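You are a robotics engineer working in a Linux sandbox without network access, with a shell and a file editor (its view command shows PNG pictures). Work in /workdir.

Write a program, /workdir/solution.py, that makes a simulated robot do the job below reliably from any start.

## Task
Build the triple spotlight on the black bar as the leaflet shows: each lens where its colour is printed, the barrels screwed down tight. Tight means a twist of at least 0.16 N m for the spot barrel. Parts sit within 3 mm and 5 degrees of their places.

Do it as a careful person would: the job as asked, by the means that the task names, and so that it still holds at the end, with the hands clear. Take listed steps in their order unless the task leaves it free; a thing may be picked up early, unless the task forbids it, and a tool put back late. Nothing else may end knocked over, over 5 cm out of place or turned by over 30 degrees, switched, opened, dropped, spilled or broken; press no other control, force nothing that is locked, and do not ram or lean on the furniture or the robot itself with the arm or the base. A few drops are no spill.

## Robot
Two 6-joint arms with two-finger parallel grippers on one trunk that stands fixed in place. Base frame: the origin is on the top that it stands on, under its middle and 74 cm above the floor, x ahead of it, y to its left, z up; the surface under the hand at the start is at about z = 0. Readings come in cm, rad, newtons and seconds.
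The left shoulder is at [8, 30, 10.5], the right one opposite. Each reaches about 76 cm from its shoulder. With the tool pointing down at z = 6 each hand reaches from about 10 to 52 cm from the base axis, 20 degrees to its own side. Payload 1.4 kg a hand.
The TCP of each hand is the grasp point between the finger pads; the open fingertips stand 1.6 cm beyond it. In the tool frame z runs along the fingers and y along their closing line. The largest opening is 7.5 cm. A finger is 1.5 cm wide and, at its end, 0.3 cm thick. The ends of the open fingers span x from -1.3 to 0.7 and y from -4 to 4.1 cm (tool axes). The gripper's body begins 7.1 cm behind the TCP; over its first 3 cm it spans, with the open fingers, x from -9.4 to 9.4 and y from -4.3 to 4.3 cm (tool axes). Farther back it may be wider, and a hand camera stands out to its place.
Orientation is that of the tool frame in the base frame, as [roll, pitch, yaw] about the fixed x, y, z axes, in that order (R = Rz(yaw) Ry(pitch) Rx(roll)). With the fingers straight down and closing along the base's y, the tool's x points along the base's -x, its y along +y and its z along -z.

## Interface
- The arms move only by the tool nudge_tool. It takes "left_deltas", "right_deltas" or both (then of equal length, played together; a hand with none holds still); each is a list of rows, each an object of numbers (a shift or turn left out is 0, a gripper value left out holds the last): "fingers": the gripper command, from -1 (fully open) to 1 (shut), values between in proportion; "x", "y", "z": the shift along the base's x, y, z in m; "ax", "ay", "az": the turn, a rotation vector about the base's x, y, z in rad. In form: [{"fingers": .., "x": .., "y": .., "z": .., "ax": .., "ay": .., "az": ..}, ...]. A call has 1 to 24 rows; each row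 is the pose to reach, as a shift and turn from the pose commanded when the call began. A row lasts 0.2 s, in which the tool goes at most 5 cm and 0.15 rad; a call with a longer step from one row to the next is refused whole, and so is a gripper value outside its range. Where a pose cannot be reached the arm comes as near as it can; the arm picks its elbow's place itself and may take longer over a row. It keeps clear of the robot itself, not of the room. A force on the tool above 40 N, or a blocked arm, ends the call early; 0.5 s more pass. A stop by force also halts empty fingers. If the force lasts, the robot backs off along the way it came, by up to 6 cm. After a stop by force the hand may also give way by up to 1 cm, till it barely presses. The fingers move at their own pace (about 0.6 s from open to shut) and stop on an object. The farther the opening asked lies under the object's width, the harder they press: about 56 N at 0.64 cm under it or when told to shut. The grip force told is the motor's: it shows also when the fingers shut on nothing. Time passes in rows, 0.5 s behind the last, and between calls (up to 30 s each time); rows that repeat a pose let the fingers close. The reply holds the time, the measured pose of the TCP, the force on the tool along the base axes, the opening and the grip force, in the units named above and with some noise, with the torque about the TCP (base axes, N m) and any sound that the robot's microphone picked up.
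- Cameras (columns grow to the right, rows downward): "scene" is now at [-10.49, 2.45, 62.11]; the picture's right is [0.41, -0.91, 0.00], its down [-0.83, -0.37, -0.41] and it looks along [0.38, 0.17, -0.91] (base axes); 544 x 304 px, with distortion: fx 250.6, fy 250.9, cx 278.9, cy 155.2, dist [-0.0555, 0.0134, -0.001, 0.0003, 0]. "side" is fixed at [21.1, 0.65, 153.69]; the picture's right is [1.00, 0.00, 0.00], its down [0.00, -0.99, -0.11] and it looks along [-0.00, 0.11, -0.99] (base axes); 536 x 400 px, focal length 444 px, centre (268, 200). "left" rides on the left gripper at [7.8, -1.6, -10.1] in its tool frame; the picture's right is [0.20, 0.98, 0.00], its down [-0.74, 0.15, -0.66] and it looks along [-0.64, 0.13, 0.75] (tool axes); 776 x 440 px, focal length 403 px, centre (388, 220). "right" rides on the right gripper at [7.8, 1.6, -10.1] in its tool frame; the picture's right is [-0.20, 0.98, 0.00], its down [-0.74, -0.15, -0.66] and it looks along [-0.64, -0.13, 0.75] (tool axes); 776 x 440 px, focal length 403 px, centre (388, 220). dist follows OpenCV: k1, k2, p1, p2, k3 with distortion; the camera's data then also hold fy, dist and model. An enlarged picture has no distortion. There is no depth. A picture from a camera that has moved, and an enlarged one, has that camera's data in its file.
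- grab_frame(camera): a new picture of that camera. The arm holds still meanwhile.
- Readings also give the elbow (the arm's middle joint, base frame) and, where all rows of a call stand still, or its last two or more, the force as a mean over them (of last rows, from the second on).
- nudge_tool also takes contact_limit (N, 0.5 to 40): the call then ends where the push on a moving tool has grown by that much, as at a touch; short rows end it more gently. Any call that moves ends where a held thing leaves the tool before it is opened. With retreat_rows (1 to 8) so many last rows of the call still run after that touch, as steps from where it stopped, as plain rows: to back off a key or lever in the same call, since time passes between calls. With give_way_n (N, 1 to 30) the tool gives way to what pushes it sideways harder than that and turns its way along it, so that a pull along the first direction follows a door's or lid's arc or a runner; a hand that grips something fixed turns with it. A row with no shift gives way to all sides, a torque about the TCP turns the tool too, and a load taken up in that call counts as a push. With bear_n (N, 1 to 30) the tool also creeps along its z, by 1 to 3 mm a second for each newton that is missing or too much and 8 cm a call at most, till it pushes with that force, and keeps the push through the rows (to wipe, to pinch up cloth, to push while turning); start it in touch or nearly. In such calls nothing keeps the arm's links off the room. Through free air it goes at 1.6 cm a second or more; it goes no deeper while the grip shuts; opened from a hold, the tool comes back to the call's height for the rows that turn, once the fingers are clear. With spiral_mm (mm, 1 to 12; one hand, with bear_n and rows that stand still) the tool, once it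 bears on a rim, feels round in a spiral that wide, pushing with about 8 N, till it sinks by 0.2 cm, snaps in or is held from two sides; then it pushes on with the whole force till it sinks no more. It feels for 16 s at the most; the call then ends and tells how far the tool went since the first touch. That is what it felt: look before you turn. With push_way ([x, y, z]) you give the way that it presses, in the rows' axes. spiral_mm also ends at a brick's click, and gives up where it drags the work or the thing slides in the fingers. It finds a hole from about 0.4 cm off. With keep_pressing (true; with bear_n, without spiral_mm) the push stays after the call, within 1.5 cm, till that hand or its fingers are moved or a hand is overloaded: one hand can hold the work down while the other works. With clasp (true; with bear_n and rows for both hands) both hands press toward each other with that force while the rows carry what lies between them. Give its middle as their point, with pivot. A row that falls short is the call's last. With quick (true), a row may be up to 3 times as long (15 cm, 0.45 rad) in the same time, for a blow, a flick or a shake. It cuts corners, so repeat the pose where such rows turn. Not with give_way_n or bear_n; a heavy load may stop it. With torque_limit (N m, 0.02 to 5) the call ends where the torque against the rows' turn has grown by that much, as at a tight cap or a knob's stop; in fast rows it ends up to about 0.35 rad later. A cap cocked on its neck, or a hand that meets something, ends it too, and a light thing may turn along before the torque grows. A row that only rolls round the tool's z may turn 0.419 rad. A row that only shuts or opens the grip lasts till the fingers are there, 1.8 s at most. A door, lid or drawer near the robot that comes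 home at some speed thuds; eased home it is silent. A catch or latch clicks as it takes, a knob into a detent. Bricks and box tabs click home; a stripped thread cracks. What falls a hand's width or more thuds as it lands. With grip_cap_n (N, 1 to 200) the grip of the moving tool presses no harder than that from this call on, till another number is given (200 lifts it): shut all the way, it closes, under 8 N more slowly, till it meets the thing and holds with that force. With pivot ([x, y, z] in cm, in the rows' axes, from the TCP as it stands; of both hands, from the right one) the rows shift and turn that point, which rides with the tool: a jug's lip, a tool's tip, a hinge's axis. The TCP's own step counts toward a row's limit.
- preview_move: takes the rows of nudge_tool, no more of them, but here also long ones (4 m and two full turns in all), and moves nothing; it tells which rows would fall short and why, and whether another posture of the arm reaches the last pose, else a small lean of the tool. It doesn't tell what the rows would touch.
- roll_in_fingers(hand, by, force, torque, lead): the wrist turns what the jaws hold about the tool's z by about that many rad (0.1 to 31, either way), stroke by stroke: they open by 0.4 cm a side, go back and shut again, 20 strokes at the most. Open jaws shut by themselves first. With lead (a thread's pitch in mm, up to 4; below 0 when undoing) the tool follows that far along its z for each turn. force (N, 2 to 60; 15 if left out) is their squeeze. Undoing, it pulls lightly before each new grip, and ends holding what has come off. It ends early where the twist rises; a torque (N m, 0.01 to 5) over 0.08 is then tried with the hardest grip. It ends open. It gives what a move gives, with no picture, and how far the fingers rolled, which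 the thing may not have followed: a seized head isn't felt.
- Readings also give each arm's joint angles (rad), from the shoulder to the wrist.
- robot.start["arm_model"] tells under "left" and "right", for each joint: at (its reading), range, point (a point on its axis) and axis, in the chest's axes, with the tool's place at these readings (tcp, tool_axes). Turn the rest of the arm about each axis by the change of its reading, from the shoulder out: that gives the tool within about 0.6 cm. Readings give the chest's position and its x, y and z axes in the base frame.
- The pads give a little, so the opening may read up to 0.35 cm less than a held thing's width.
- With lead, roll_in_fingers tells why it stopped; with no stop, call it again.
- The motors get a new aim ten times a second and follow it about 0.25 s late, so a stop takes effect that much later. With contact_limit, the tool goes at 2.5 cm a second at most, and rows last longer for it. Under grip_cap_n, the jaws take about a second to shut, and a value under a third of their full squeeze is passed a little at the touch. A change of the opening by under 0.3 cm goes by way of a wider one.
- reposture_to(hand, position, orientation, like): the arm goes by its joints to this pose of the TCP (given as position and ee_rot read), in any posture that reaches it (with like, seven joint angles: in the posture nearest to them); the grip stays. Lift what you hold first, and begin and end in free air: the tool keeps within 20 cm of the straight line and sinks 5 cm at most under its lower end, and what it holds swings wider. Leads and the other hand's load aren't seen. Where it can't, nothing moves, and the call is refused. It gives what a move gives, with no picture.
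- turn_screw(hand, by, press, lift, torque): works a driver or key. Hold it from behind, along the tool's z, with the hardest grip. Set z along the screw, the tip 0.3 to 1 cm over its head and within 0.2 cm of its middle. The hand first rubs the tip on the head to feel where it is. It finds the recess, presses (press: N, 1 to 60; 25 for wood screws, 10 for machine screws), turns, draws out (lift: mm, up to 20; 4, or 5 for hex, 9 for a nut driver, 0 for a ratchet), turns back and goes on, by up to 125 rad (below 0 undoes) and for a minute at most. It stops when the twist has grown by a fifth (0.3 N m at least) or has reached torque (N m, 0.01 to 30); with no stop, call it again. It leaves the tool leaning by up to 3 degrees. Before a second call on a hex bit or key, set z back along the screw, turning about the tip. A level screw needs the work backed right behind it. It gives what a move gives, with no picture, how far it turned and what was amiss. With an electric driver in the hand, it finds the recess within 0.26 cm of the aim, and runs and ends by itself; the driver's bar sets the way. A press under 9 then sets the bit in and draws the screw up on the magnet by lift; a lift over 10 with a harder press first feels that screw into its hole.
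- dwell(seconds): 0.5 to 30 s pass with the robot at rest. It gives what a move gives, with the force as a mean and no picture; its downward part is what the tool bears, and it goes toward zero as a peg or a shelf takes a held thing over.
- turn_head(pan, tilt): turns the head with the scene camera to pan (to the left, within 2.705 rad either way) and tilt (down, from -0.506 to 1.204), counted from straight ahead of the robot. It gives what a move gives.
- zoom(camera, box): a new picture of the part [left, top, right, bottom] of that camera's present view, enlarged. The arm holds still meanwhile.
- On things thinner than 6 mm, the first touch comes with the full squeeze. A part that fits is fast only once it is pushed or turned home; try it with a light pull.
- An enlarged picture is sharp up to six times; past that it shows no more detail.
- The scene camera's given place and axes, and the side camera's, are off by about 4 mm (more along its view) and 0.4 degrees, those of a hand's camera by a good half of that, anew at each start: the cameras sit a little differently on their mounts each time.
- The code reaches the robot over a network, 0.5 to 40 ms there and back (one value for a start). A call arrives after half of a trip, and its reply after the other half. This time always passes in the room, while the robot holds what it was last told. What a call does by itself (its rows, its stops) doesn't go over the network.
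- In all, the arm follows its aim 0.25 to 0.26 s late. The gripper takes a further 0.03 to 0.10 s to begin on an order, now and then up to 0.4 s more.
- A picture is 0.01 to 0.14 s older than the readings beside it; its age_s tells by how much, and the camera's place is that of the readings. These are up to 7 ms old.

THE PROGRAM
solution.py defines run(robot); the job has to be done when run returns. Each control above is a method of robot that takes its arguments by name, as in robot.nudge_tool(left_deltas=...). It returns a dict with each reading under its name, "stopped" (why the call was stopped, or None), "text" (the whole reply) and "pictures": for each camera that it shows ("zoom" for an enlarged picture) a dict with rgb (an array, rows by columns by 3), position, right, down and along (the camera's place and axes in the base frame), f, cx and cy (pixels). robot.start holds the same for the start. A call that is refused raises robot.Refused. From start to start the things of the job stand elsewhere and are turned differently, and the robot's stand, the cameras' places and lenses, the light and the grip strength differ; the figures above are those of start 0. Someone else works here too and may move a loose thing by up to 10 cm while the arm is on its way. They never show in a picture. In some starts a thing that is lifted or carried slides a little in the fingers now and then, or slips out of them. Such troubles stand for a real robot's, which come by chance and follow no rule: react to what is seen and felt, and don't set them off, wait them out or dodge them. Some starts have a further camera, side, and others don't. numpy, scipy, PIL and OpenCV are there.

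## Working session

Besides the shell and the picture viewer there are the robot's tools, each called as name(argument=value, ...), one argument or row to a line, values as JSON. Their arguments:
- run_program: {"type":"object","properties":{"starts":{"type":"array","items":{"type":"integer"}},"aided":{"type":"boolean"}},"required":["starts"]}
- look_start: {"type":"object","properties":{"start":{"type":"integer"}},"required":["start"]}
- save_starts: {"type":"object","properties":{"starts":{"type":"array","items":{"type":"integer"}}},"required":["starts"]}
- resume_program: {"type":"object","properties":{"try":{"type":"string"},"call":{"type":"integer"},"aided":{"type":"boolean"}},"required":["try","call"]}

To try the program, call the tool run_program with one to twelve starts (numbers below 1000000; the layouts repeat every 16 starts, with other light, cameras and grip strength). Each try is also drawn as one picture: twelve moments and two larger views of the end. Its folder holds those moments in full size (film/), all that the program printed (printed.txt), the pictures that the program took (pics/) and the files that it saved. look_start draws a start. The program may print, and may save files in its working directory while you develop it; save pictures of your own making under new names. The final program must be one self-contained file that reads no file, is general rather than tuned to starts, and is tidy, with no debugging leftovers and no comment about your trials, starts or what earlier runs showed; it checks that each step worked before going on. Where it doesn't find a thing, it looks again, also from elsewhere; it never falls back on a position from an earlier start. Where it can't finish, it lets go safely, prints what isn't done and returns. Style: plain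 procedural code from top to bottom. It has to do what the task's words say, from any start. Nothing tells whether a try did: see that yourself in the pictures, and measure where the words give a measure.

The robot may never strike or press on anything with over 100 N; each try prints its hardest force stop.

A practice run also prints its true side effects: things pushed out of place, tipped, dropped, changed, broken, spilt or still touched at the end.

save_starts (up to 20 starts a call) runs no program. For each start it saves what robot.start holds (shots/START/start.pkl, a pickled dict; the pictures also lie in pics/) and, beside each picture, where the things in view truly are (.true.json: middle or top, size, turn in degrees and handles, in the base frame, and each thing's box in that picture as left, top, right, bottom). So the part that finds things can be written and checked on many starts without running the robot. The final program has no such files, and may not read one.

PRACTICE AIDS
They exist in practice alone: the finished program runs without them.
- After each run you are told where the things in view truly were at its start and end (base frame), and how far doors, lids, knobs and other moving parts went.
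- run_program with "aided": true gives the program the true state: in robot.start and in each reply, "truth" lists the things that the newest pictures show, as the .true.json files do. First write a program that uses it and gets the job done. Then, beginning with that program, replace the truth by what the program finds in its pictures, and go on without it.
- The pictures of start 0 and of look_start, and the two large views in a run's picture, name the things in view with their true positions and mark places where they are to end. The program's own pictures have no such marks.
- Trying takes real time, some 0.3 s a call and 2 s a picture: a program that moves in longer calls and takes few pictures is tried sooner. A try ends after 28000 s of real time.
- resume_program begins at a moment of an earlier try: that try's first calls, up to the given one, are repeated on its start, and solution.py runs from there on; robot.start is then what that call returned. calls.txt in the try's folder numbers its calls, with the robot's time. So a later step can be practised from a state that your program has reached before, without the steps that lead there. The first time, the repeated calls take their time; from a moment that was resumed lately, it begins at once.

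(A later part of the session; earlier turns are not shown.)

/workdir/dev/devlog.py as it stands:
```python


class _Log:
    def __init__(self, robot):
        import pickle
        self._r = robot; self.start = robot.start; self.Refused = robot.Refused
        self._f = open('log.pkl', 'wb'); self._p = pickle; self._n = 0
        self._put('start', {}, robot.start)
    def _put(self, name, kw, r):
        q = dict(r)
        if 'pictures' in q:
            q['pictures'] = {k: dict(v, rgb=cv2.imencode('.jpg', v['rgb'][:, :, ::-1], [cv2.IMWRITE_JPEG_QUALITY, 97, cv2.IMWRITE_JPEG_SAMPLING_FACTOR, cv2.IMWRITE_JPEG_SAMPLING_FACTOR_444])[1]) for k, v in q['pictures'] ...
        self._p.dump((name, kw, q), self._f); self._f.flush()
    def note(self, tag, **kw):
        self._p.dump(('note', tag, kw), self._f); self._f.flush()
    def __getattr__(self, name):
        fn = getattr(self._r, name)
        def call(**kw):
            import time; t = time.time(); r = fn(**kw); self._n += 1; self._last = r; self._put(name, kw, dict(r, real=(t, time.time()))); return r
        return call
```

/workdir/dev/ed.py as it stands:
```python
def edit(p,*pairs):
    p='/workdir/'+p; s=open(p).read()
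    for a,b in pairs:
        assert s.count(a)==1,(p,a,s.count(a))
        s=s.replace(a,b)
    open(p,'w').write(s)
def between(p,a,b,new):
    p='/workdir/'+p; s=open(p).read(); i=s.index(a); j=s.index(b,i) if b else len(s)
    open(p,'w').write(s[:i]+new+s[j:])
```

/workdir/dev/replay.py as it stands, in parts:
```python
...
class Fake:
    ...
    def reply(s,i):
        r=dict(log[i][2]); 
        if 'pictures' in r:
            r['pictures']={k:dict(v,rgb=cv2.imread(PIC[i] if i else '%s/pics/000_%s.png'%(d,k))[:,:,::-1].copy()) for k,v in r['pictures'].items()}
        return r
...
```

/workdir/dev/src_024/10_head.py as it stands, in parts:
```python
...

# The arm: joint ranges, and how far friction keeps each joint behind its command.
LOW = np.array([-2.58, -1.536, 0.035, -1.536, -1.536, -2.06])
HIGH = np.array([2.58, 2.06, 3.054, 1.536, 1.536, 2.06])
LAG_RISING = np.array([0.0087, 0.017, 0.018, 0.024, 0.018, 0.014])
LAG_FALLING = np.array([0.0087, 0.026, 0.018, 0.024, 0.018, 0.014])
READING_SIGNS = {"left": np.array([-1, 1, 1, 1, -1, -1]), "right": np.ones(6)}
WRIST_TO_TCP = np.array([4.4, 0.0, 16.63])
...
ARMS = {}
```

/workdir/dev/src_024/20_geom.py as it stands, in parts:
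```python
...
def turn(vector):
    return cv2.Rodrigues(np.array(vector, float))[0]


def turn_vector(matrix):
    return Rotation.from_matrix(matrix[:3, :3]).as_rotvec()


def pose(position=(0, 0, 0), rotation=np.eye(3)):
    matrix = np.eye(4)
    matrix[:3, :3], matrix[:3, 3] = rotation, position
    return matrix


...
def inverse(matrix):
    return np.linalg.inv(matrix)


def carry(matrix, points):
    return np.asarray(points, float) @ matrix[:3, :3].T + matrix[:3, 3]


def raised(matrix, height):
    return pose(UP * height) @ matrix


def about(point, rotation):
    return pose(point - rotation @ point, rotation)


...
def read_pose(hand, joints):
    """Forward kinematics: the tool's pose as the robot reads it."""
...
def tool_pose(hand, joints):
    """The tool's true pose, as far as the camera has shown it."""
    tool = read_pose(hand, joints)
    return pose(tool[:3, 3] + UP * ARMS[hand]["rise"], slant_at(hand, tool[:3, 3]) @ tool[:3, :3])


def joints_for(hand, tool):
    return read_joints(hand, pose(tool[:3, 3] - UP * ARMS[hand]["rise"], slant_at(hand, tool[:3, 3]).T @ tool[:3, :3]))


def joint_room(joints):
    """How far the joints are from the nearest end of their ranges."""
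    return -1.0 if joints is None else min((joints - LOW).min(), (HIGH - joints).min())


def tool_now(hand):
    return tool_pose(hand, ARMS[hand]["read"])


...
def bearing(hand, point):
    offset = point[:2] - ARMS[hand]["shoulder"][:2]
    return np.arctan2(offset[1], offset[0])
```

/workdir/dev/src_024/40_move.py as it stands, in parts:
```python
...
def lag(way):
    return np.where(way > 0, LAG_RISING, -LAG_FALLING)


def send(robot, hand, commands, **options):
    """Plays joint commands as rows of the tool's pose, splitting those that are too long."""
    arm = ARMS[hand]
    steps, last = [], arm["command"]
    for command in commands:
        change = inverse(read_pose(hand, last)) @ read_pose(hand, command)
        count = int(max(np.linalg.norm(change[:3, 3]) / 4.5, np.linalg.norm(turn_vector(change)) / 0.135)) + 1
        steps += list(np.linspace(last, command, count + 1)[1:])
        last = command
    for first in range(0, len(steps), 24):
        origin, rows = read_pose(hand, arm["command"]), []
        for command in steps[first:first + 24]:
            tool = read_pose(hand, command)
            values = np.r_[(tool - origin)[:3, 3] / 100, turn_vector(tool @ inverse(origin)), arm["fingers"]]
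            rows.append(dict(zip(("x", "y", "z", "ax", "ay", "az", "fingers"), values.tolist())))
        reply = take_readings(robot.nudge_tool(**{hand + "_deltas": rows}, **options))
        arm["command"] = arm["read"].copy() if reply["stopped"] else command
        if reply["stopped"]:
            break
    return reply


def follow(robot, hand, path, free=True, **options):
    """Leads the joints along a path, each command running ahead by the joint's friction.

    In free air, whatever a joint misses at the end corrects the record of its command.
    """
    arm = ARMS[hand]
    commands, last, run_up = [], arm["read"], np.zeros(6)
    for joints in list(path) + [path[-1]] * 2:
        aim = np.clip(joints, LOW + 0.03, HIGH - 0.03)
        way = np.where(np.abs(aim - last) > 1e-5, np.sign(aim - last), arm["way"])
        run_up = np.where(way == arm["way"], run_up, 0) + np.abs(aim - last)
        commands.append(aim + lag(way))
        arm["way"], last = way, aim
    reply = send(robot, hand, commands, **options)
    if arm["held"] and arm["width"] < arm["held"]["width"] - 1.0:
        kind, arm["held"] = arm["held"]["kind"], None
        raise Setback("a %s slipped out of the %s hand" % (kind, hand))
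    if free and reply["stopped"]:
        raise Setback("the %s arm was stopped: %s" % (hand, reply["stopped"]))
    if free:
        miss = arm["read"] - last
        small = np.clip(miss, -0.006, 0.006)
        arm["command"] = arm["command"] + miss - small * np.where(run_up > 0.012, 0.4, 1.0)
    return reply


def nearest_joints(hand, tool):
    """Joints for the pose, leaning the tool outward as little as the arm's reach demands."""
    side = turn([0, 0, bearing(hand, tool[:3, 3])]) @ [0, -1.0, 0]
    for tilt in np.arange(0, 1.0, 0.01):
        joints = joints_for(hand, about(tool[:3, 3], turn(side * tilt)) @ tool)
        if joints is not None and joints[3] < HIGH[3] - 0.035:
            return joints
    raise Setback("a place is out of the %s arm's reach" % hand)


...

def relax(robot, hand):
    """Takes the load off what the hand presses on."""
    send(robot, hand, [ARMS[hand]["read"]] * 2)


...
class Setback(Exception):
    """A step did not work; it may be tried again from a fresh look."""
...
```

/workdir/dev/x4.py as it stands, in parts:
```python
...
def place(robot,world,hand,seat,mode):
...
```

```bash
cd /workdir/dev; python3 - <<'E'
from ed import *
edit('src/10_head.py',("HIGH = np.array([2.58, 2.06, 3.054, 1.536, 1.536, 2.06])","HIGH = np.array([2.58, 2.06, 3.054, 1.5, 1.536, 2.06])"))
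edit('src/20_geom.py',('''def joint_room(joints):
    """How far the joints are from the nearest end of their ranges."""
    return -1.0 if joints is None else min((joints - LOW).min(), (HIGH - joints).min())
''','''def upper_limits(joints):
    """The wrist comes to its stop at a lower reading as the arm stretches."""
    return HIGH - [0, 0, 0, 0.12 * max(0.0, 1.75 - joints[2]), 0, 0]


def joint_room(joints):
    """How far the joints are from the nearest end of their ranges."""
    return -1.0 if joints is None else min((joints - LOW).min(), (upper_limits(joints) - joints).min())
'''))
edit('src/40_move.py',
('''        arm["command"] = arm["read"].copy() if reply["stopped"] else command
''','''        if "out of reach" in reply["text"]:
            reply["stopped"] = "a pose was out of reach"
        arm["command"] = arm["read"].copy() if reply["stopped"] else command
'''),
('''        commands.append(aim + lag(way))
''','''        commands.append(np.where(run_up > 1e-5, aim + lag(way), arm["command"]))
'''))
between('src/40_move.py','def nearest_joints','def relax','''def nearest_joints(hand, tool, pivot=None):
    """Joints for the pose, leaning the tool outward about the pivot as little as the arm's reach demands."""
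    side = turn([0, 0, bearing(hand, tool[:3, 3])]) @ [0, -1.0, 0]
    for tilt in np.arange(0, 1.0, 0.01):
        joints = joints_for(hand, about(tool[:3, 3] if pivot is None else pivot, turn(side * tilt)) @ tool)
        if joints is not None and joints[3] < upper_limits(joints)[3] - 0.035:
            return joints
    raise Setback("a place is out of the %s arm's reach" % hand)


def straight(hand, start, end, step=2.0):
    twist = turn_vector(end @ inverse(start))
    shift = (end - start)[:3, 3]
    count = int(max(np.linalg.norm(shift) / step, np.linalg.norm(twist) / (0.05 * step))) + 1
    return [nearest_joints(hand, pose(start[:3, 3] + share * shift, turn(share * twist) @ start[:3, :3]))
            for share in np.linspace(0, 1, count + 1)[1:]]


def glide(robot, hand, tool, step=2.0, **options):
    return follow(robot, hand, straight(hand, tool_now(hand), tool, step), **options)


def pinned(hand, joints, fixed, values):
    """Holds some joints at given values. The others keep the TCP, or the part held, in its place.

    Returns the joints and how far the tool leans for it.
    """
    held, tool = ARMS[hand]["held"], read_pose(hand, joints)
    pivot = held["pose"][:3, 3] if held else np.zeros(3)

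    def error(trial):
        change = inverse(tool) @ read_pose(hand, trial)
        return np.r_[carry(change, pivot) - pivot, turn_vector(change)]

    result = np.where(fixed, values, joints)
    jacobian = np.array([error(joints + 1e-4 * step) for step in np.eye(6)[~fixed]]).T / 1e-4
    for _ in range(2):
        result[~fixed] -= np.linalg.lstsq(jacobian, error(result), rcond=None)[0]
    return result, np.linalg.norm(error(result)[3:])


def may_rest(hand, joints, values):
    """Which of the two sticky joints at the shoulder can stay at these values, the others making up for it."""
    return np.array([index < 2 and pinned(hand, joints, np.arange(6) == index, values)[1] < 0.015
                     for index in range(6)])


def run_in(hand, tool, height):
    """A path that ends by coming straight down, each joint either resting or last moving in a known way."""
    read, top = ARMS[hand]["read"], raised(tool, height)
    resting = may_rest(hand, nearest_joints(hand, tool), read)
    final = pinned(hand, nearest_joints(hand, tool), resting, read)[0]
    still = resting | may_rest(hand, nearest_joints(hand, top), final)
    above = pinned(hand, nearest_joints(hand, top), still, final)[0]
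    back = above - np.where(final - above < -1e-4, -1, 1) * ~resting * (RUN_UP + 0.02 * still * (np.arange(6) == 1))
    path = straight(hand, tool_now(hand), tool_pose(hand, back))
    path = [pinned(hand, joints, resting, read)[0] for joints in path]
    return path + list(np.linspace(back, above, 4)) + list(np.linspace(above, final, 5)[1:])


def settle(robot, hand, tool):
    """Comes to rest at a pose in free air. A hand that twice falls short on the same side has met something."""
    last = np.zeros(3)
    for _ in range(3):
        follow(robot, hand, run_in(hand, tool, 0.8))
        miss = (tool_now(hand) - tool)[:3, 3]
        if np.linalg.norm(miss) < 0.7:
            return
        if miss @ last > 0.6:
            break
        last = miss
    raise Setback("the %s hand is held up short of its place" % hand)


def sink_by(robot, hand, depth):
    """Goes on straight down from a run-in, keeping the commands' lead over the joints."""
    arm, tool = ARMS[hand], tool_now(hand)
    path = straight(hand, tool, raised(tool, -depth), 0.25)
    resting = may_rest(hand, path[-1], arm["read"])
    path = [pinned(hand, joints, resting, arm["read"])[0] for joints in path + path[-1:]]
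    return send(robot, hand, [joints + arm["command"] - arm["read"] for joints in path])


''')
edit('src/10_head.py',('''READING_SIGNS''','''RUN_UP = np.array([0.012, 0.016, 0.016, 0.02, 0.02, 0.02])
READING_SIGNS'''),("# The arm: joint ranges, and how far friction keeps each joint behind its command.","# The arm: joint ranges, how far friction keeps each joint behind its command, and the run-up that settles this."))
E
grep runs /tmp/r24*.log
```

```text
/tmp/r24.log:runs/024_start71 calls 1485 of 1486 box mismatches 0 views 357 cpu 257
/tmp/r24.log:runs/024_start75 calls 461 of 462 box mismatches 0 views 71 cpu 87
/tmp/r24.log:runs/024_start64 calls 1041 of 1042 box mismatches 0 views 296 cpu 157
/tmp/r24.log:runs/024_start78 calls 1167 of 1168 box mismatches 0 views 291 cpu 171
/tmp/r24b.log:runs/024_start66 calls 829 of 830 box mismatches 0 views 258 cpu 111
```

```bash
cd /workdir; ls; wc -l src/*; cat build.sh; tail -3 /tmp/r24.log /tmp/r24b.log; ps aux | grep replay | head
```

```text
build.sh
dev
mont.py
pics
runs
shots
solution.py
src
start0
   97 src/10_head.py
  121 src/20_geom.py
  287 src/30_track.py
  150 src/35_find.py
  251 src/40_move.py
  244 src/50_plan.py
  165 src/60_map.py
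  343 src/70_handle.py
  112 src/80_run.py
 1770 total
#!/bin/bash
cd /workdir
if [ "$1" = final ]; then cat src/*.py > solution.py; else cat src/*.py dev/devlog.py dev/trace.py $@ > solution.py; fi
python3 -c "import ast;ast.parse(open('/workdir/solution.py').read())" && wc -l solution.py
agent     7540  0.0  0.0   4320  2668 ?        S    17:23   0:00 grep replaytail: option used in invalid context -- 3
```

```bash
cd /workdir; cat src/10_head.py src/20_geom.py src/30_track.py
```

```text
"""Builds the triple spotlight: heat sinks, LED modules, reflector cups, lenses, barrels.

The head camera maps the table. Each grasp and each insertion is then steered by the hand's
camera, which fits edge models of the parts, and is checked by another look afterwards.
Lengths are in cm, angles in rad, poses are 4 x 4 matrices in the base frame.
"""
import itertools
from collections import Counter

import cv2
import numpy as np
from scipy import ndimage
from scipy.spatial.transform import Rotation

HANDS = ("left", "right")
UP = np.array([0.0, 0.0, 1.0])

# The arm: joint ranges, how far friction keeps each joint behind its command, and the run-up that settles this.
LOW = np.array([-2.58, -1.536, 0.035, -1.536, -1.536, -2.06])
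HIGH = np.array([2.58, 2.06, 3.054, 1.5, 1.536, 2.06])
LAG_RISING = np.array([0.0087, 0.017, 0.018, 0.024, 0.018, 0.014])
LAG_FALLING = np.array([0.0087, 0.026, 0.018, 0.024, 0.018, 0.014])
RUN_UP = np.array([0.012, 0.016, 0.016, 0.02, 0.02, 0.02])
READING_SIGNS = {"left": np.array([-1, 1, 1, 1, -1, -1]), "right": np.ones(6)}
WRIST_TO_TCP = np.array([4.4, 0.0, 16.63])

# A finger's outline in the tool frame: x, distance outward from the pad, z.
FINGER_INNER = np.array([[0.6, 0, 1.48], [-0.51, 0, 1.48], [-1.73, 0, 0.13], [-4.99, 0.23, -3.4]])
FINGER_OUTER = np.array([[0.6, 0.26, 1.48], [0.6, 0.75, -1.24], [0.6, 2.15, -4.6]])

# The parts, each in a frame at the middle of its underside.
# solids: cylinders (radius, bottom, top); rings: circular edges (radius, height); face: the clearest of them;
# tip: height of the fingertips in the grasp; seat: its height when fitted; depth: how far it slides in.
PARTS = {
    "sink": dict(solids=[(2.1, 1.0, 2.8)], rings=[(2.04, 2.8), (2.1, 2.74), (2.1, 1.0)],
                 face=(2.08, 2.8), tip=1.45, seat=2.4, depth=1.0),
    "led": dict(solids=[(2.0, 0.0, 0.6), (1.35, 0.6, 1.2)],
                rings=[(2.0, 0.6), (2.0, 0.0), (1.35, 0.6), (1.35, 1.2), (1.04, 1.2)],
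                face=(2.0, 0.6), tip=0.14, seat=5.2, depth=0.8),
    "cup": dict(solids=[(2.2, 0.5, 2.3)], rings=[(1.96, 2.3), (2.2, 2.3), (2.2, 0.5)],
                face=(2.1, 2.3), tip=1.0, seat=5.9, depth=0.5),
    "lens": dict(solids=[(2.2, 0.4, 1.2)], rings=[(2.12, 1.2), (2.2, 1.115), (2.2, 0.4)],
                 face=(2.17, 1.15), tip=0.72, seat=7.8, depth=0.4),
    "barrel": dict(solids=[(2.8, 0.0, 7.0)], rings=[(1.93, 7.0), (2.72, 7.0), (2.8, 6.9), (2.8, 0.0)],
                   face=(1.93, 7.0), tip=4.2, seat=2.4, depth=6.6),
}
ORDER, KEYED = list(PARTS), ("sink", "led")
SEATS = (-10.0, 0.0, 10.0)
PIN_OFFSET, PIN_RADIUS = 1.7, 0.2
NOTCH_HALF_WIDTH, NOTCH_ROOT = 0.26, 1.45
BAR_HALF_LENGTH, BAR_HALF_WIDTH, BAR_TOP = 15.4, 4.2, 2.4
COLLAR_RADIUS, COLLAR_TOP, POCKET = 2.33, 3.4, (1.54, 1.04)

# How the parts look along circles (radius, height[, half of the arc that faces the camera]): the ranges of
# warmth and lightness, compared with the table's, of the lightness's spread and of its deepest dip.
GREY, EVEN = (-0.75, -0.18), (0.0, 0.09)
LOOKS = {
    ("sink", None): {(0.6, 2.8): dict(warmth=GREY, lightness=(-0.05, 9), spread=EVEN),
                     (1.2, 2.8): dict(spread=EVEN), (1.7, 3.1): dict(warmth=GREY, dip=(0.25, 9))},
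    ("led", None): {(0.4, 0.7): dict(warmth=(0.3, 9)), (1.2, 1.2): dict(warmth=GREY, lightness=(0.4, 9)),
                    (1.7, 0.6): dict(warmth=GREY, lightness=(0.35, 9))},
    ("cup", None): {(1.3, 2.3): dict(warmth=GREY, lightness=(-0.6, 0.7), spread=(0.11, 9)),
                    (2.08, 2.3): dict(warmth=(-0.75, -0.1), lightness=(-9, 0.05)),
                    (2.2, 1.4, 1.0): dict(lightness=(-9, -0.2))},
    ("lens", "amber"): {(r, 1.2): dict(warmth=(0.45, 9), lightness=(-0.3, 9), dip=(0, 0.5)) for r in (0.6, 1.7)},
    ("lens", "white"): {(r, 1.2): dict(warmth=GREY, lightness=(0.45, 9), dip=(0, 0.2)) for r in (0.6, 1.2, 1.7)},
    ("lens", "blue"): {(r, 1.2): dict(warmth=(-9, -1.0), spread=(0, 0.2)) for r in (0.6, 1.7)},
    ("barrel", None): {(1.2, 7.0): dict(warmth=(-0.75, 0.1), lightness=(-9, 0.3)),
                       (2.36, 7.0): dict(warmth=GREY, lightness=(0.5, 9), spread=(0, 0.15)),
                       (2.8, 5.0, 1.0): dict(warmth=GREY, lightness=(0.0, 9))},
}
MAP_LOW, MAP_HIGH = np.array([-20.0, -85.0]), np.array([85.0, 85.0])

# The grasps to choose from.
TILTS = np.array([0.0, 0.1, 0.2, 0.3, 0.45, 0.6, -0.2, -0.35, -0.5, -0.65])
HEADINGS = np.arange(48) * np.pi / 24

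# The share of a model's edges that a picture has to confirm, and the share that leaves no doubt.
CONFIRMED, CERTAIN = 0.52, 0.66

# How far the bar may be from where it is expected, in cm and rad: after a long, a short and a tiny move.
FAR, NEAR, CLOSE = (1.2, 0.05), (0.45, 0.025), (0.2, 0.01)

# Grips in N: the light one slips on a barrel that has come down. Twists in N m, as read with the wrist's friction.
FIRM_GRIP, LIGHT_GRIP = 25, 12
SNUG_TWIST, TIGHT_TWIST = 0.17, 0.4

# A barrel that stops before it has been turned this far is not down.
LEAST_TURN = 4 * np.pi

# Where a hand looks for what the head cannot see: the arm's swing and reach, and the hand's turn.
LOOKOUTS = ((0.7, 16, 1.6), (0.55, 30, 1.2), (0.0, 22, 0.0), (-0.7, 20, -1.4), (0.7, 24, 0.0), (-0.7, 24, 0.0),
            (-0.5, 34, -1.4), (-0.5, 34, 1.4))

ARMS = {}


# ---------------------------------------------------------------- geometry

def turn(vector):
    return cv2.Rodrigues(np.array(vector, float))[0]


def turn_vector(matrix):
    return Rotation.from_matrix(matrix[:3, :3]).as_rotvec()


def pose(position=(0, 0, 0), rotation=np.eye(3)):
    matrix = np.eye(4)
    matrix[:3, :3], matrix[:3, 3] = rotation, position
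    return matrix


def upright(position, yaw=0.0):
    return pose(position, turn([0, 0, yaw]))


def inverse(matrix):
    return np.linalg.inv(matrix)


def carry(matrix, points):
    return np.asarray(points, float) @ matrix[:3, :3].T + matrix[:3, 3]


def raised(matrix, height):
    return pose(UP * height) @ matrix


def about(point, rotation):
    return pose(point - rotation @ point, rotation)


def yaw_of(matrix):
    return np.arctan2(matrix[1, 0] - matrix[0, 1], matrix[0, 0] + matrix[1, 1])


def lean_of(matrix):
    return np.arccos(np.clip(matrix[2, 2], -1, 1))


def wrapped(angle, period=2 * np.pi):
    return (angle + period / 2) % period - period / 2


def unit(vectors):
    return vectors / np.maximum(np.linalg.norm(vectors, axis=-1, keepdims=True), 1e-9)


def read_pose(hand, joints):
    """Forward kinematics: the tool's pose as the robot reads it."""
    rotation = turn([0, 0, joints[0]])
    position = ARMS[hand]["shoulder"] + rotation @ [2.0, 0, 0]
    for angle, link in zip(joints[1:4], ([0, 0, 26.4], [-6.0, 0, 24.5], [0, 0, 7.4])):
        rotation = rotation @ turn([0, angle, 0])
        position = position + rotation @ link
    rotation = rotation @ turn([joints[4], 0, 0]) @ turn([0, 0, joints[5]])
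    return pose(position + rotation @ WRIST_TO_TCP, rotation)


def read_joints(hand, tool):
    """Inverse kinematics of a pose as read, elbow up; None where the arm is too short."""
    wrist = carry(tool, -WRIST_TO_TCP) - ARMS[hand]["shoulder"]
    swing = np.arctan2(wrist[1], wrist[0])
    local = turn([0, 0, -swing]) @ tool[:3, :3]
    pitch = np.arctan2(local[0, 2], local[2, 2]) % (2 * np.pi)
    out = np.hypot(wrist[0], wrist[1]) - 2.0 - 7.4 * np.sin(pitch)
    high = wrist[2] - 7.4 * np.cos(pitch)
    upper, fore = 26.4, np.hypot(6.0, 24.5)
    cosine = (out ** 2 + high ** 2 - upper ** 2 - fore ** 2) / (2 * upper * fore)
    if abs(cosine) > 0.99:
        return None
    bend = np.arccos(cosine)
    shoulder = np.arctan2(out, high) - np.arctan2(fore * np.sin(bend), upper + fore * cosine)
    elbow = bend + np.arctan2(6.0, 24.5)
    return np.array([swing, shoulder, elbow, pitch - shoulder - elbow,
                     -np.arcsin(np.clip(local[1, 2], -1, 1)), np.arctan2(local[1, 0], local[1, 1])])


def slant_at(hand, position):
    """The turn from the tool as read to the true tool; it swings round with the arm."""
    return turn(turn([0, 0, bearing(hand, position)]) @ ARMS[hand]["slant"])


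def tool_pose(hand, joints):
    """The tool's true pose, as far as the camera has shown it."""
    tool = read_pose(hand, joints)
    return pose(tool[:3, 3] + UP * ARMS[hand]["rise"], slant_at(hand, tool[:3, 3]) @ tool[:3, :3])


def joints_for(hand, tool):
    return read_joints(hand, pose(tool[:3, 3] - UP * ARMS[hand]["rise"], slant_at(hand, tool[:3, 3]).T @ tool[:3, :3]))


def upper_limits(joints):
    """The wrist comes to its stop at a lower reading as the arm stretches."""
    return HIGH - [0, 0, 0, 0.12 * max(0.0, 1.75 - joints[2]), 0, 0]


def joint_room(joints):
    """How far the joints are from the nearest end of their ranges."""
    return -1.0 if joints is None else min((joints - LOW).min(), (upper_limits(joints) - joints).min())


def tool_now(hand):
    return tool_pose(hand, ARMS[hand]["read"])


def pointing(heading, tilt=0.0):
    """Fingers down, their camera looking toward the heading, and leaning that way by the tilt."""
    return turn([0, 0, heading]) @ turn([0, -tilt, 0]) @ np.diag([-1.0, 1.0, -1.0])


def bearing(hand, point):
    offset = point[:2] - ARMS[hand]["shoulder"][:2]
    return np.arctan2(offset[1], offset[0])


# ---------------------------------------------------------------- edge models and their fit to a picture

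def circle(radius, height, centre=0.0, count=56):
    """An edge is an array of rows: a point and the direction of the edge there."""
    angle = (np.arange(count) + 0.5) * 2 * np.pi / count
    cos, sin = np.cos(angle), np.sin(angle)
    return np.c_[centre + radius * cos, radius * sin, np.full(count, height), -sin, cos, 0 * cos]


def segment(start, end, count):
    start, end = np.array(start, float), np.array(end, float)
    share = np.linspace(0.1, 0.9, count)[:, None]
    return np.c_[start + share * (end - start), np.tile(unit(end - start), (count, 1))]


def flanks(radius, bottom, top, eye, centre=0.0, count=5):
    """The two straight outlines of a standing cylinder."""
    toward = np.arctan2(eye[1], eye[0] - centre)
    spread = np.arccos(min(1.0, radius / np.hypot(eye[1], eye[0] - centre)))
    feet = [(centre + radius * np.cos(a), radius * np.sin(a)) for a in (toward - spread, toward + spread)]
    return np.vstack([segment((x, y, bottom), (x, y, top), count) for x, y in feet])


def keyed_edges(kind, eye):
    """The edges that show how a part is turned: a sink's pins, an LED's notches."""
    edges = []
    for side in (-1, 1):
        if kind == "sink":
            foot = circle(PIN_RADIUS, 2.8, side * PIN_OFFSET, 28)
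            facing = np.cross(foot[:, 3:], eye - foot[:, :3])[:, 2] < 0
            edges += [flanks(PIN_RADIUS, 2.8, 3.35, eye, side * PIN_OFFSET, 6), foot[facing]]
        if kind == "led":
            root, rim = side * NOTCH_ROOT, side * 1.98
            edges.append(segment((root, -NOTCH_HALF_WIDTH, 0.6), (root, NOTCH_HALF_WIDTH, 0.6), 4))
            for y in (-NOTCH_HALF_WIDTH, NOTCH_HALF_WIDTH):
                edges += [segment((root, y, 0.6), (rim, y, 0.6), 6), segment((rim, y, 0), (rim, y, 0.6), 4)]
    return edges


def bar_edges(eye):
    edges = []
    for x in SEATS:
        edges += [circle(COLLAR_RADIUS, COLLAR_TOP, x, 40), circle(2.42, BAR_TOP, x, 40)]
        corners = [(x + i * POCKET[0], j * POCKET[1], COLLAR_TOP) for i, j in ((1, 1), (-1, 1), (-1, -1), (1, -1))]
        edges += [segment(a, b, 7) for a, b in zip(corners, corners[1:] + corners[:1])]
    for side in (-1, 1):
        y, x = side * BAR_HALF_WIDTH, side * BAR_HALF_LENGTH
        height = 0.0 if side * eye[1] > 6 else BAR_TOP - 0.1
        edges.append(segment((-18, y, height), (18, y, height), 100))
        height = 0.0 if side * eye[0] > 17 else BAR_TOP - 0.1
        edges.append(segment((x, -4.2, height), (x, 4.2, height), 24))
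    return edges


def edges_of(kind, eye):
    if kind == "bar":
        return np.vstack(bar_edges(eye))
    rings = np.vstack([circle(radius, height) for radius, height in PARTS[kind]["rings"]])
    if kind == "led":
        rings = rings[(np.abs(rings[:, 1]) > NOTCH_HALF_WIDTH + 0.05) | (np.abs(rings[:, 0]) < 1.5)]
    return np.vstack([rings] + [flanks(*solid, eye) for solid in PARTS[kind]["solids"]] + keyed_edges(kind, eye))


def solids_of(kind, placed):
    if kind == "bar":
        return [(placed @ pose((x, 0, 0)), COLLAR_RADIUS, BAR_TOP, COLLAR_TOP) for x in SEATS]
    return [(placed, *solid) for solid in PARTS[kind]["solids"]]


def hidden(points, eye, solids, margin):
    """Which points lie behind one of the cylinders, these being grown by the margin."""
    result = np.zeros(len(points), bool)
    for placed, radius, bottom, top in solids:
        start = carry(inverse(placed), points)
        ray = carry(inverse(placed), eye) - start
        ends = (np.array([[bottom - margin], [top + margin]]) - start[:, 2]) / ray[:, 2]
        first, last = np.maximum(ends.min(0), 0), np.minimum(ends.max(0), 1)
        nearest = -(start[:, :2] * ray[:, :2]).sum(1) / np.maximum((ray[:, :2] ** 2).sum(1), 1e-9)
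        closest = start[:, :2] + np.clip(nearest, first, np.maximum(first, last))[:, None] * ray[:, :2]
        result |= (first < last) & (np.linalg.norm(closest, axis=1) < radius + margin)
    return result


def project(view, points):
    local = carry(inverse(view["pose"]), points)
    return local[..., :2] / np.maximum(local[..., 2:], 0.5) * view["f"] + view["centre"]


def sample(image, pixels):
    pixels = np.clip(pixels - 0.5, -1e4, 1e4).astype(np.float32)
    return cv2.remap(image, pixels[..., 0], pixels[..., 1], cv2.INTER_LINEAR, borderMode=cv2.BORDER_REPLICATE)


def in_frame(view, pixels, border=3):
    return ((pixels > border) & (pixels < np.array(view["rgb"].shape[1::-1]) - border)).all(-1)


def finger_points(width, side):
    outline = np.vstack([FINGER_INNER, [[-8.5, 0.3, -6.5], [-8.5, 3.0, -6.5]], FINGER_OUTER, [[0.6, 0, -6.5]]])
    return (outline + [0, width / 2, 0]) * [1, side, 1]


def behind_fingers(view, points):
    result = np.zeros(len(points), bool)
    if "tool" not in view:
        return result
    pixels = project(view, points)
    across = carry(inverse(view["tool"]), points)[:, 1]
    for side in (-1, 1):
        hull = cv2.convexHull(project(view, carry(view["tool"], finger_points(view["width"], side))).astype(np.float32))
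        for index in np.flatnonzero(side * across > view["width"] / 2 + 0.15):
            result[index] |= cv2.pointPolygonTest(hull, tuple(pixels[index].tolist()), True) > -view["f"] * 0.01
    return result


def visible_edges(view, group, placed, blockers=()):
    """The edges in view, in the base frame, of a rigid group of (kind, pose within the group)."""
    eye = view["pose"][:3, 3]
    edges, own = [], []
    for kind, local in group:
        member = placed @ local
        rows = finger_edges(view["width"]) if kind == "fingers" else edges_of(kind, carry(inverse(member), eye))
        edges.append(np.c_[carry(member, rows[:, :3]), rows[:, 3:] @ member[:3, :3].T])
        own += [] if kind == "fingers" else solids_of(kind, member)
    edges = np.vstack(edges)
    others = [solid for kind, member in blockers for solid in solids_of(kind, member)]
    points = edges[:, :3]
    unseen = hidden(points, eye, own, -0.04) | hidden(points, eye, others, 0.12) | behind_fingers(view, points)
    return edges[~unseen & in_frame(view, project(view, points))]


def finger_edges(width):
    edges = []
    for side, outline in itertools.product((-1, 1), (FINGER_INNER, FINGER_OUTER)):
        corners = (outline + [0, width / 2, 0]) * [1, side, 1]
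        edges += [segment(a, b, 14) for a, b in zip(corners, corners[1:])]
    return np.vstack(edges)


def edge_pixels(view, edges):
    """Where the edges lie in the picture, and their unit normals there."""
    pixels = project(view, edges[:, :3])
    along = unit(project(view, edges[:, :3] + 0.01 * edges[:, 3:]) - pixels)
    return pixels, np.c_[along[:, 1], -along[:, 0]]


def direction_field(rgb, blur):
    """Per pixel, the direction of the edge as a doubled angle, its length near 1 on a clear edge."""
    image = cv2.GaussianBlur(np.sqrt(rgb.astype(np.float32)), (0, 0), blur)
    dx, dy = cv2.Sobel(image, -1, 1, 0) * blur / 8, cv2.Sobel(image, -1, 0, 1) * blur / 8
    strength = np.sqrt((dx * dx + dy * dy).sum(2))
    field = np.dstack([(dx * dx - dy * dy).sum(2), 2 * (dx * dy).sum(2)])
    return field / ((strength + 1e-6) * (strength + 0.35))[..., None]


def agreement(field, pixels, normals):
    values = sample(field, pixels)
    return (values[..., 0] * (normals[:, 0] ** 2 - normals[:, 1] ** 2)
            + values[..., 1] * 2 * normals[:, 0] * normals[:, 1]).mean(-1)


def pixels_per_cm(view, point):
    return view["f"] / max(carry(inverse(view["pose"]), point)[2], 1.0)


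def thinned(view, edges, spacing):
    """Edges spread evenly over the picture, about so many cm apart."""
    cells = project(view, edges[:, :3]) // (spacing * pixels_per_cm(view, edges[:, :3].mean(0)))
    return edges[np.unique(cells, axis=0, return_index=True)[1]]


def rigid_moves(shifts, turns, centre):
    moves = np.tile(np.eye(4), (len(shifts), 1, 1))
    moves[:, :3, :3] = Rotation.from_rotvec(turns).as_matrix()
    moves[:, :3, 3] = shifts + centre - moves[:, :3, :3] @ centre
    return moves


def ranking(view, edges, moves, blur):
    """Sorts many small rigid moves by how well the edges then agree with the picture, the best first."""
    edges = edges[::len(edges) // 200 + 1]
    field = direction_field(view["rgb"], max(1.0, blur * pixels_per_cm(view, edges[:, :3].mean(0))))
    normals = edge_pixels(view, edges)[1]
    scores = []
    for some in np.array_split(moves, len(moves) // 2000 + 1):
        points = edges[:, :3] @ some[:, :3, :3].transpose(0, 2, 1) + some[:, None, :3, 3]
        scores.append(agreement(field, project(view, points), normals))
    return np.argsort(-np.concatenate(scores))


def search_shift(view, edges, reach, depth_reach):
    """The best shift across and along the line of sight."""
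    if len(edges) < 20:
        return np.eye(4)
    sight = unit(edges[:, :3].mean(0) - view["pose"][:3, 3])
    across = unit(np.cross(sight, view["pose"][:3, 1]))
    step = max(reach / 20, 0.05)
    grid = np.arange(-reach, reach + 1e-6, step)
    depths = np.linspace(-depth_reach, depth_reach, 2 * int(depth_reach / 0.45) + 3)
    shifts = np.stack(np.meshgrid(grid, grid, depths), -1).reshape(-1, 3) @ [across, np.cross(sight, across), sight]
    moves = rigid_moves(shifts, 0 * shifts, np.zeros(3))
    return moves[ranking(view, edges, moves, 0.7 * step)[0]]


def search_moves(view, edges, centre, doubt):
    """A few likely moves within a doubt of so many cm and rad, from a scatter that is narrowed stage by stage."""
    if len(edges) < 20:
        return []
    scatter = np.random.default_rng(0).normal
    tries = scatter(size=(int(25000 * doubt[0]), 6)) * np.repeat(doubt, 3)
    for blur in np.geomspace(max(doubt[0] / 5, 0.08), 0.06, 2 + int(3 * doubt[0])):
        moves = rigid_moves(tries[:, :3], tries[:, 3:], centre)
        best = ranking(view, thinned(view, edges, 2 * blur), moves, blur)[:200]
        steps = scatter(size=(6000, 6)) * blur * np.repeat((1, min(0.12, 2 * doubt[1] / doubt[0])), 3)
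        tries = np.vstack([tries[best], np.repeat(tries[best], 30, axis=0) + steps])
    kept = []
    for index, option in zip(best, tries * np.repeat((1, 8), 3)):
        if all(np.linalg.norm(option - other) > 0.5 for _, other in kept):
            kept.append((index, option))
    return [moves[index] for index, _ in kept[:4]]


def search_yaw(view, kind, placed, reach=np.pi / 2):
    """Turns a sink or an LED to where its pins or notches agree best with the picture."""
    if kind not in KEYED:
        return placed
    eye = view["pose"][:3, 3]
    field = direction_field(view["rgb"], max(1.0, 0.04 * pixels_per_cm(view, placed[:3, 3])))
    options, scores = [placed @ upright((0, 0, 0), yaw) for yaw in np.arange(-reach, reach, 0.025)], []
    for option in options:
        rows = np.vstack(keyed_edges(kind, carry(inverse(option), eye)))
        edges = np.c_[carry(option, rows[:, :3]), rows[:, 3:] @ option[:3, :3].T]
        edges = edges[~hidden(edges[:, :3], eye, solids_of(kind, option), -0.04)]
        pixels, normals = edge_pixels(view, edges)
        scores.append(agreement(field, pixels[None], normals)[0] * len(edges))
    return options[int(np.argmax(scores))]


def edge_offsets(image, pixels, normals, reach):
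    """Along each normal, how far off the likeliest edge lies, and how clear it is."""
    steps = np.arange(-reach - 1, reach + 1.01, 0.5)
    line = pixels[:, None] + steps[None, :, None] * normals[:, None]
    along = np.c_[-normals[:, 1], normals[:, 0]][:, None]
    profile = sum(sample(image, line + k * along) for k in (-1.5, 0, 1.5)) / 3
    slope = np.linalg.norm(profile[:, 2:] - profile[:, :-2], axis=2)
    before, here, after = slope[:, :-2], slope[:, 1:-1], slope[:, 2:]
    score = np.where((here >= after) & (here > before), np.sqrt(here) * np.exp(-(steps[2:-2] / reach) ** 2), 0)
    pick = np.arange(len(pixels)), score.argmax(1)
    curve = np.minimum(before[pick] - 2 * here[pick] + after[pick], -1e-9)
    offsets = steps[2:-2][pick[1]] + np.clip(0.25 * (before[pick] - after[pick]) / curve, -0.5, 0.5)
    return offsets, np.clip(here[pick] / 0.35, 0, 1) ** 2 * (score.max(1) > 0)


def fit_edges(view, group, placed, spread, blockers=(), reach=0.25):
    """Refines the pose of a group. The spread tells how far its place, lean and yaw may be off.

    Returns the pose and the share of the edges in view that the picture confirms.
    """
    image = cv2.GaussianBlur(np.sqrt(view["rgb"].astype(np.float32)), (0, 0), 1.0)
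    edges = visible_edges(view, group, placed, blockers)
    if len(edges) < 20:
        return placed, 0.0
    anchor = carry(inverse(placed), edges[:, :3].mean(0))
    scale = pixels_per_cm(view, carry(placed, anchor))
    stiffness = np.diag(1 / np.array(spread)[[0, 0, 0, 1, 1, 2]] ** 2)
    moved, confirmed = np.zeros(6), 0.0
    for window in np.maximum(np.r_[reach, reach, np.geomspace(reach, 0.04, 8)] * scale, 2.0):
        edges = visible_edges(view, group, placed, blockers)
        if len(edges) < 20:
            return placed, 0.0
        pixels, normals = edge_pixels(view, edges)
        offsets, clarity = edge_offsets(image, pixels, normals, window)
        local = carry(inverse(view["pose"]), edges[:, :3])
        pull = np.c_[normals, -(normals * local[:, :2]).sum(1) / local[:, 2]] * view["f"] / local[:, 2:]
        pull = pull @ view["pose"][:3, :3].T @ placed[:3, :3]
        jacobian = np.c_[pull, np.cross(carry(inverse(placed), edges[:, :3]) - anchor, pull)]
        step, noise = np.zeros(6), max(1.0, 0.025 * scale)
        for softness in (0.8, 0.5, 0.35, 0.3, 0.3):
            weights = clarity / (1 + ((offsets - jacobian @ step) / (softness * window)) ** 2) ** 2 / noise ** 2
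            step = np.linalg.solve(jacobian.T @ (jacobian * weights[:, None]) + stiffness,
                                   jacobian.T @ (weights * offsets) - stiffness @ moved)
        moved += step
        placed = placed @ pose(step[:3]) @ about(anchor, turn(step[3:]))
        confirmed = np.mean((clarity > 0.25) & (np.abs(offsets - jacobian @ step) < max(1.3, 0.04 * scale)))
    return placed, confirmed
```

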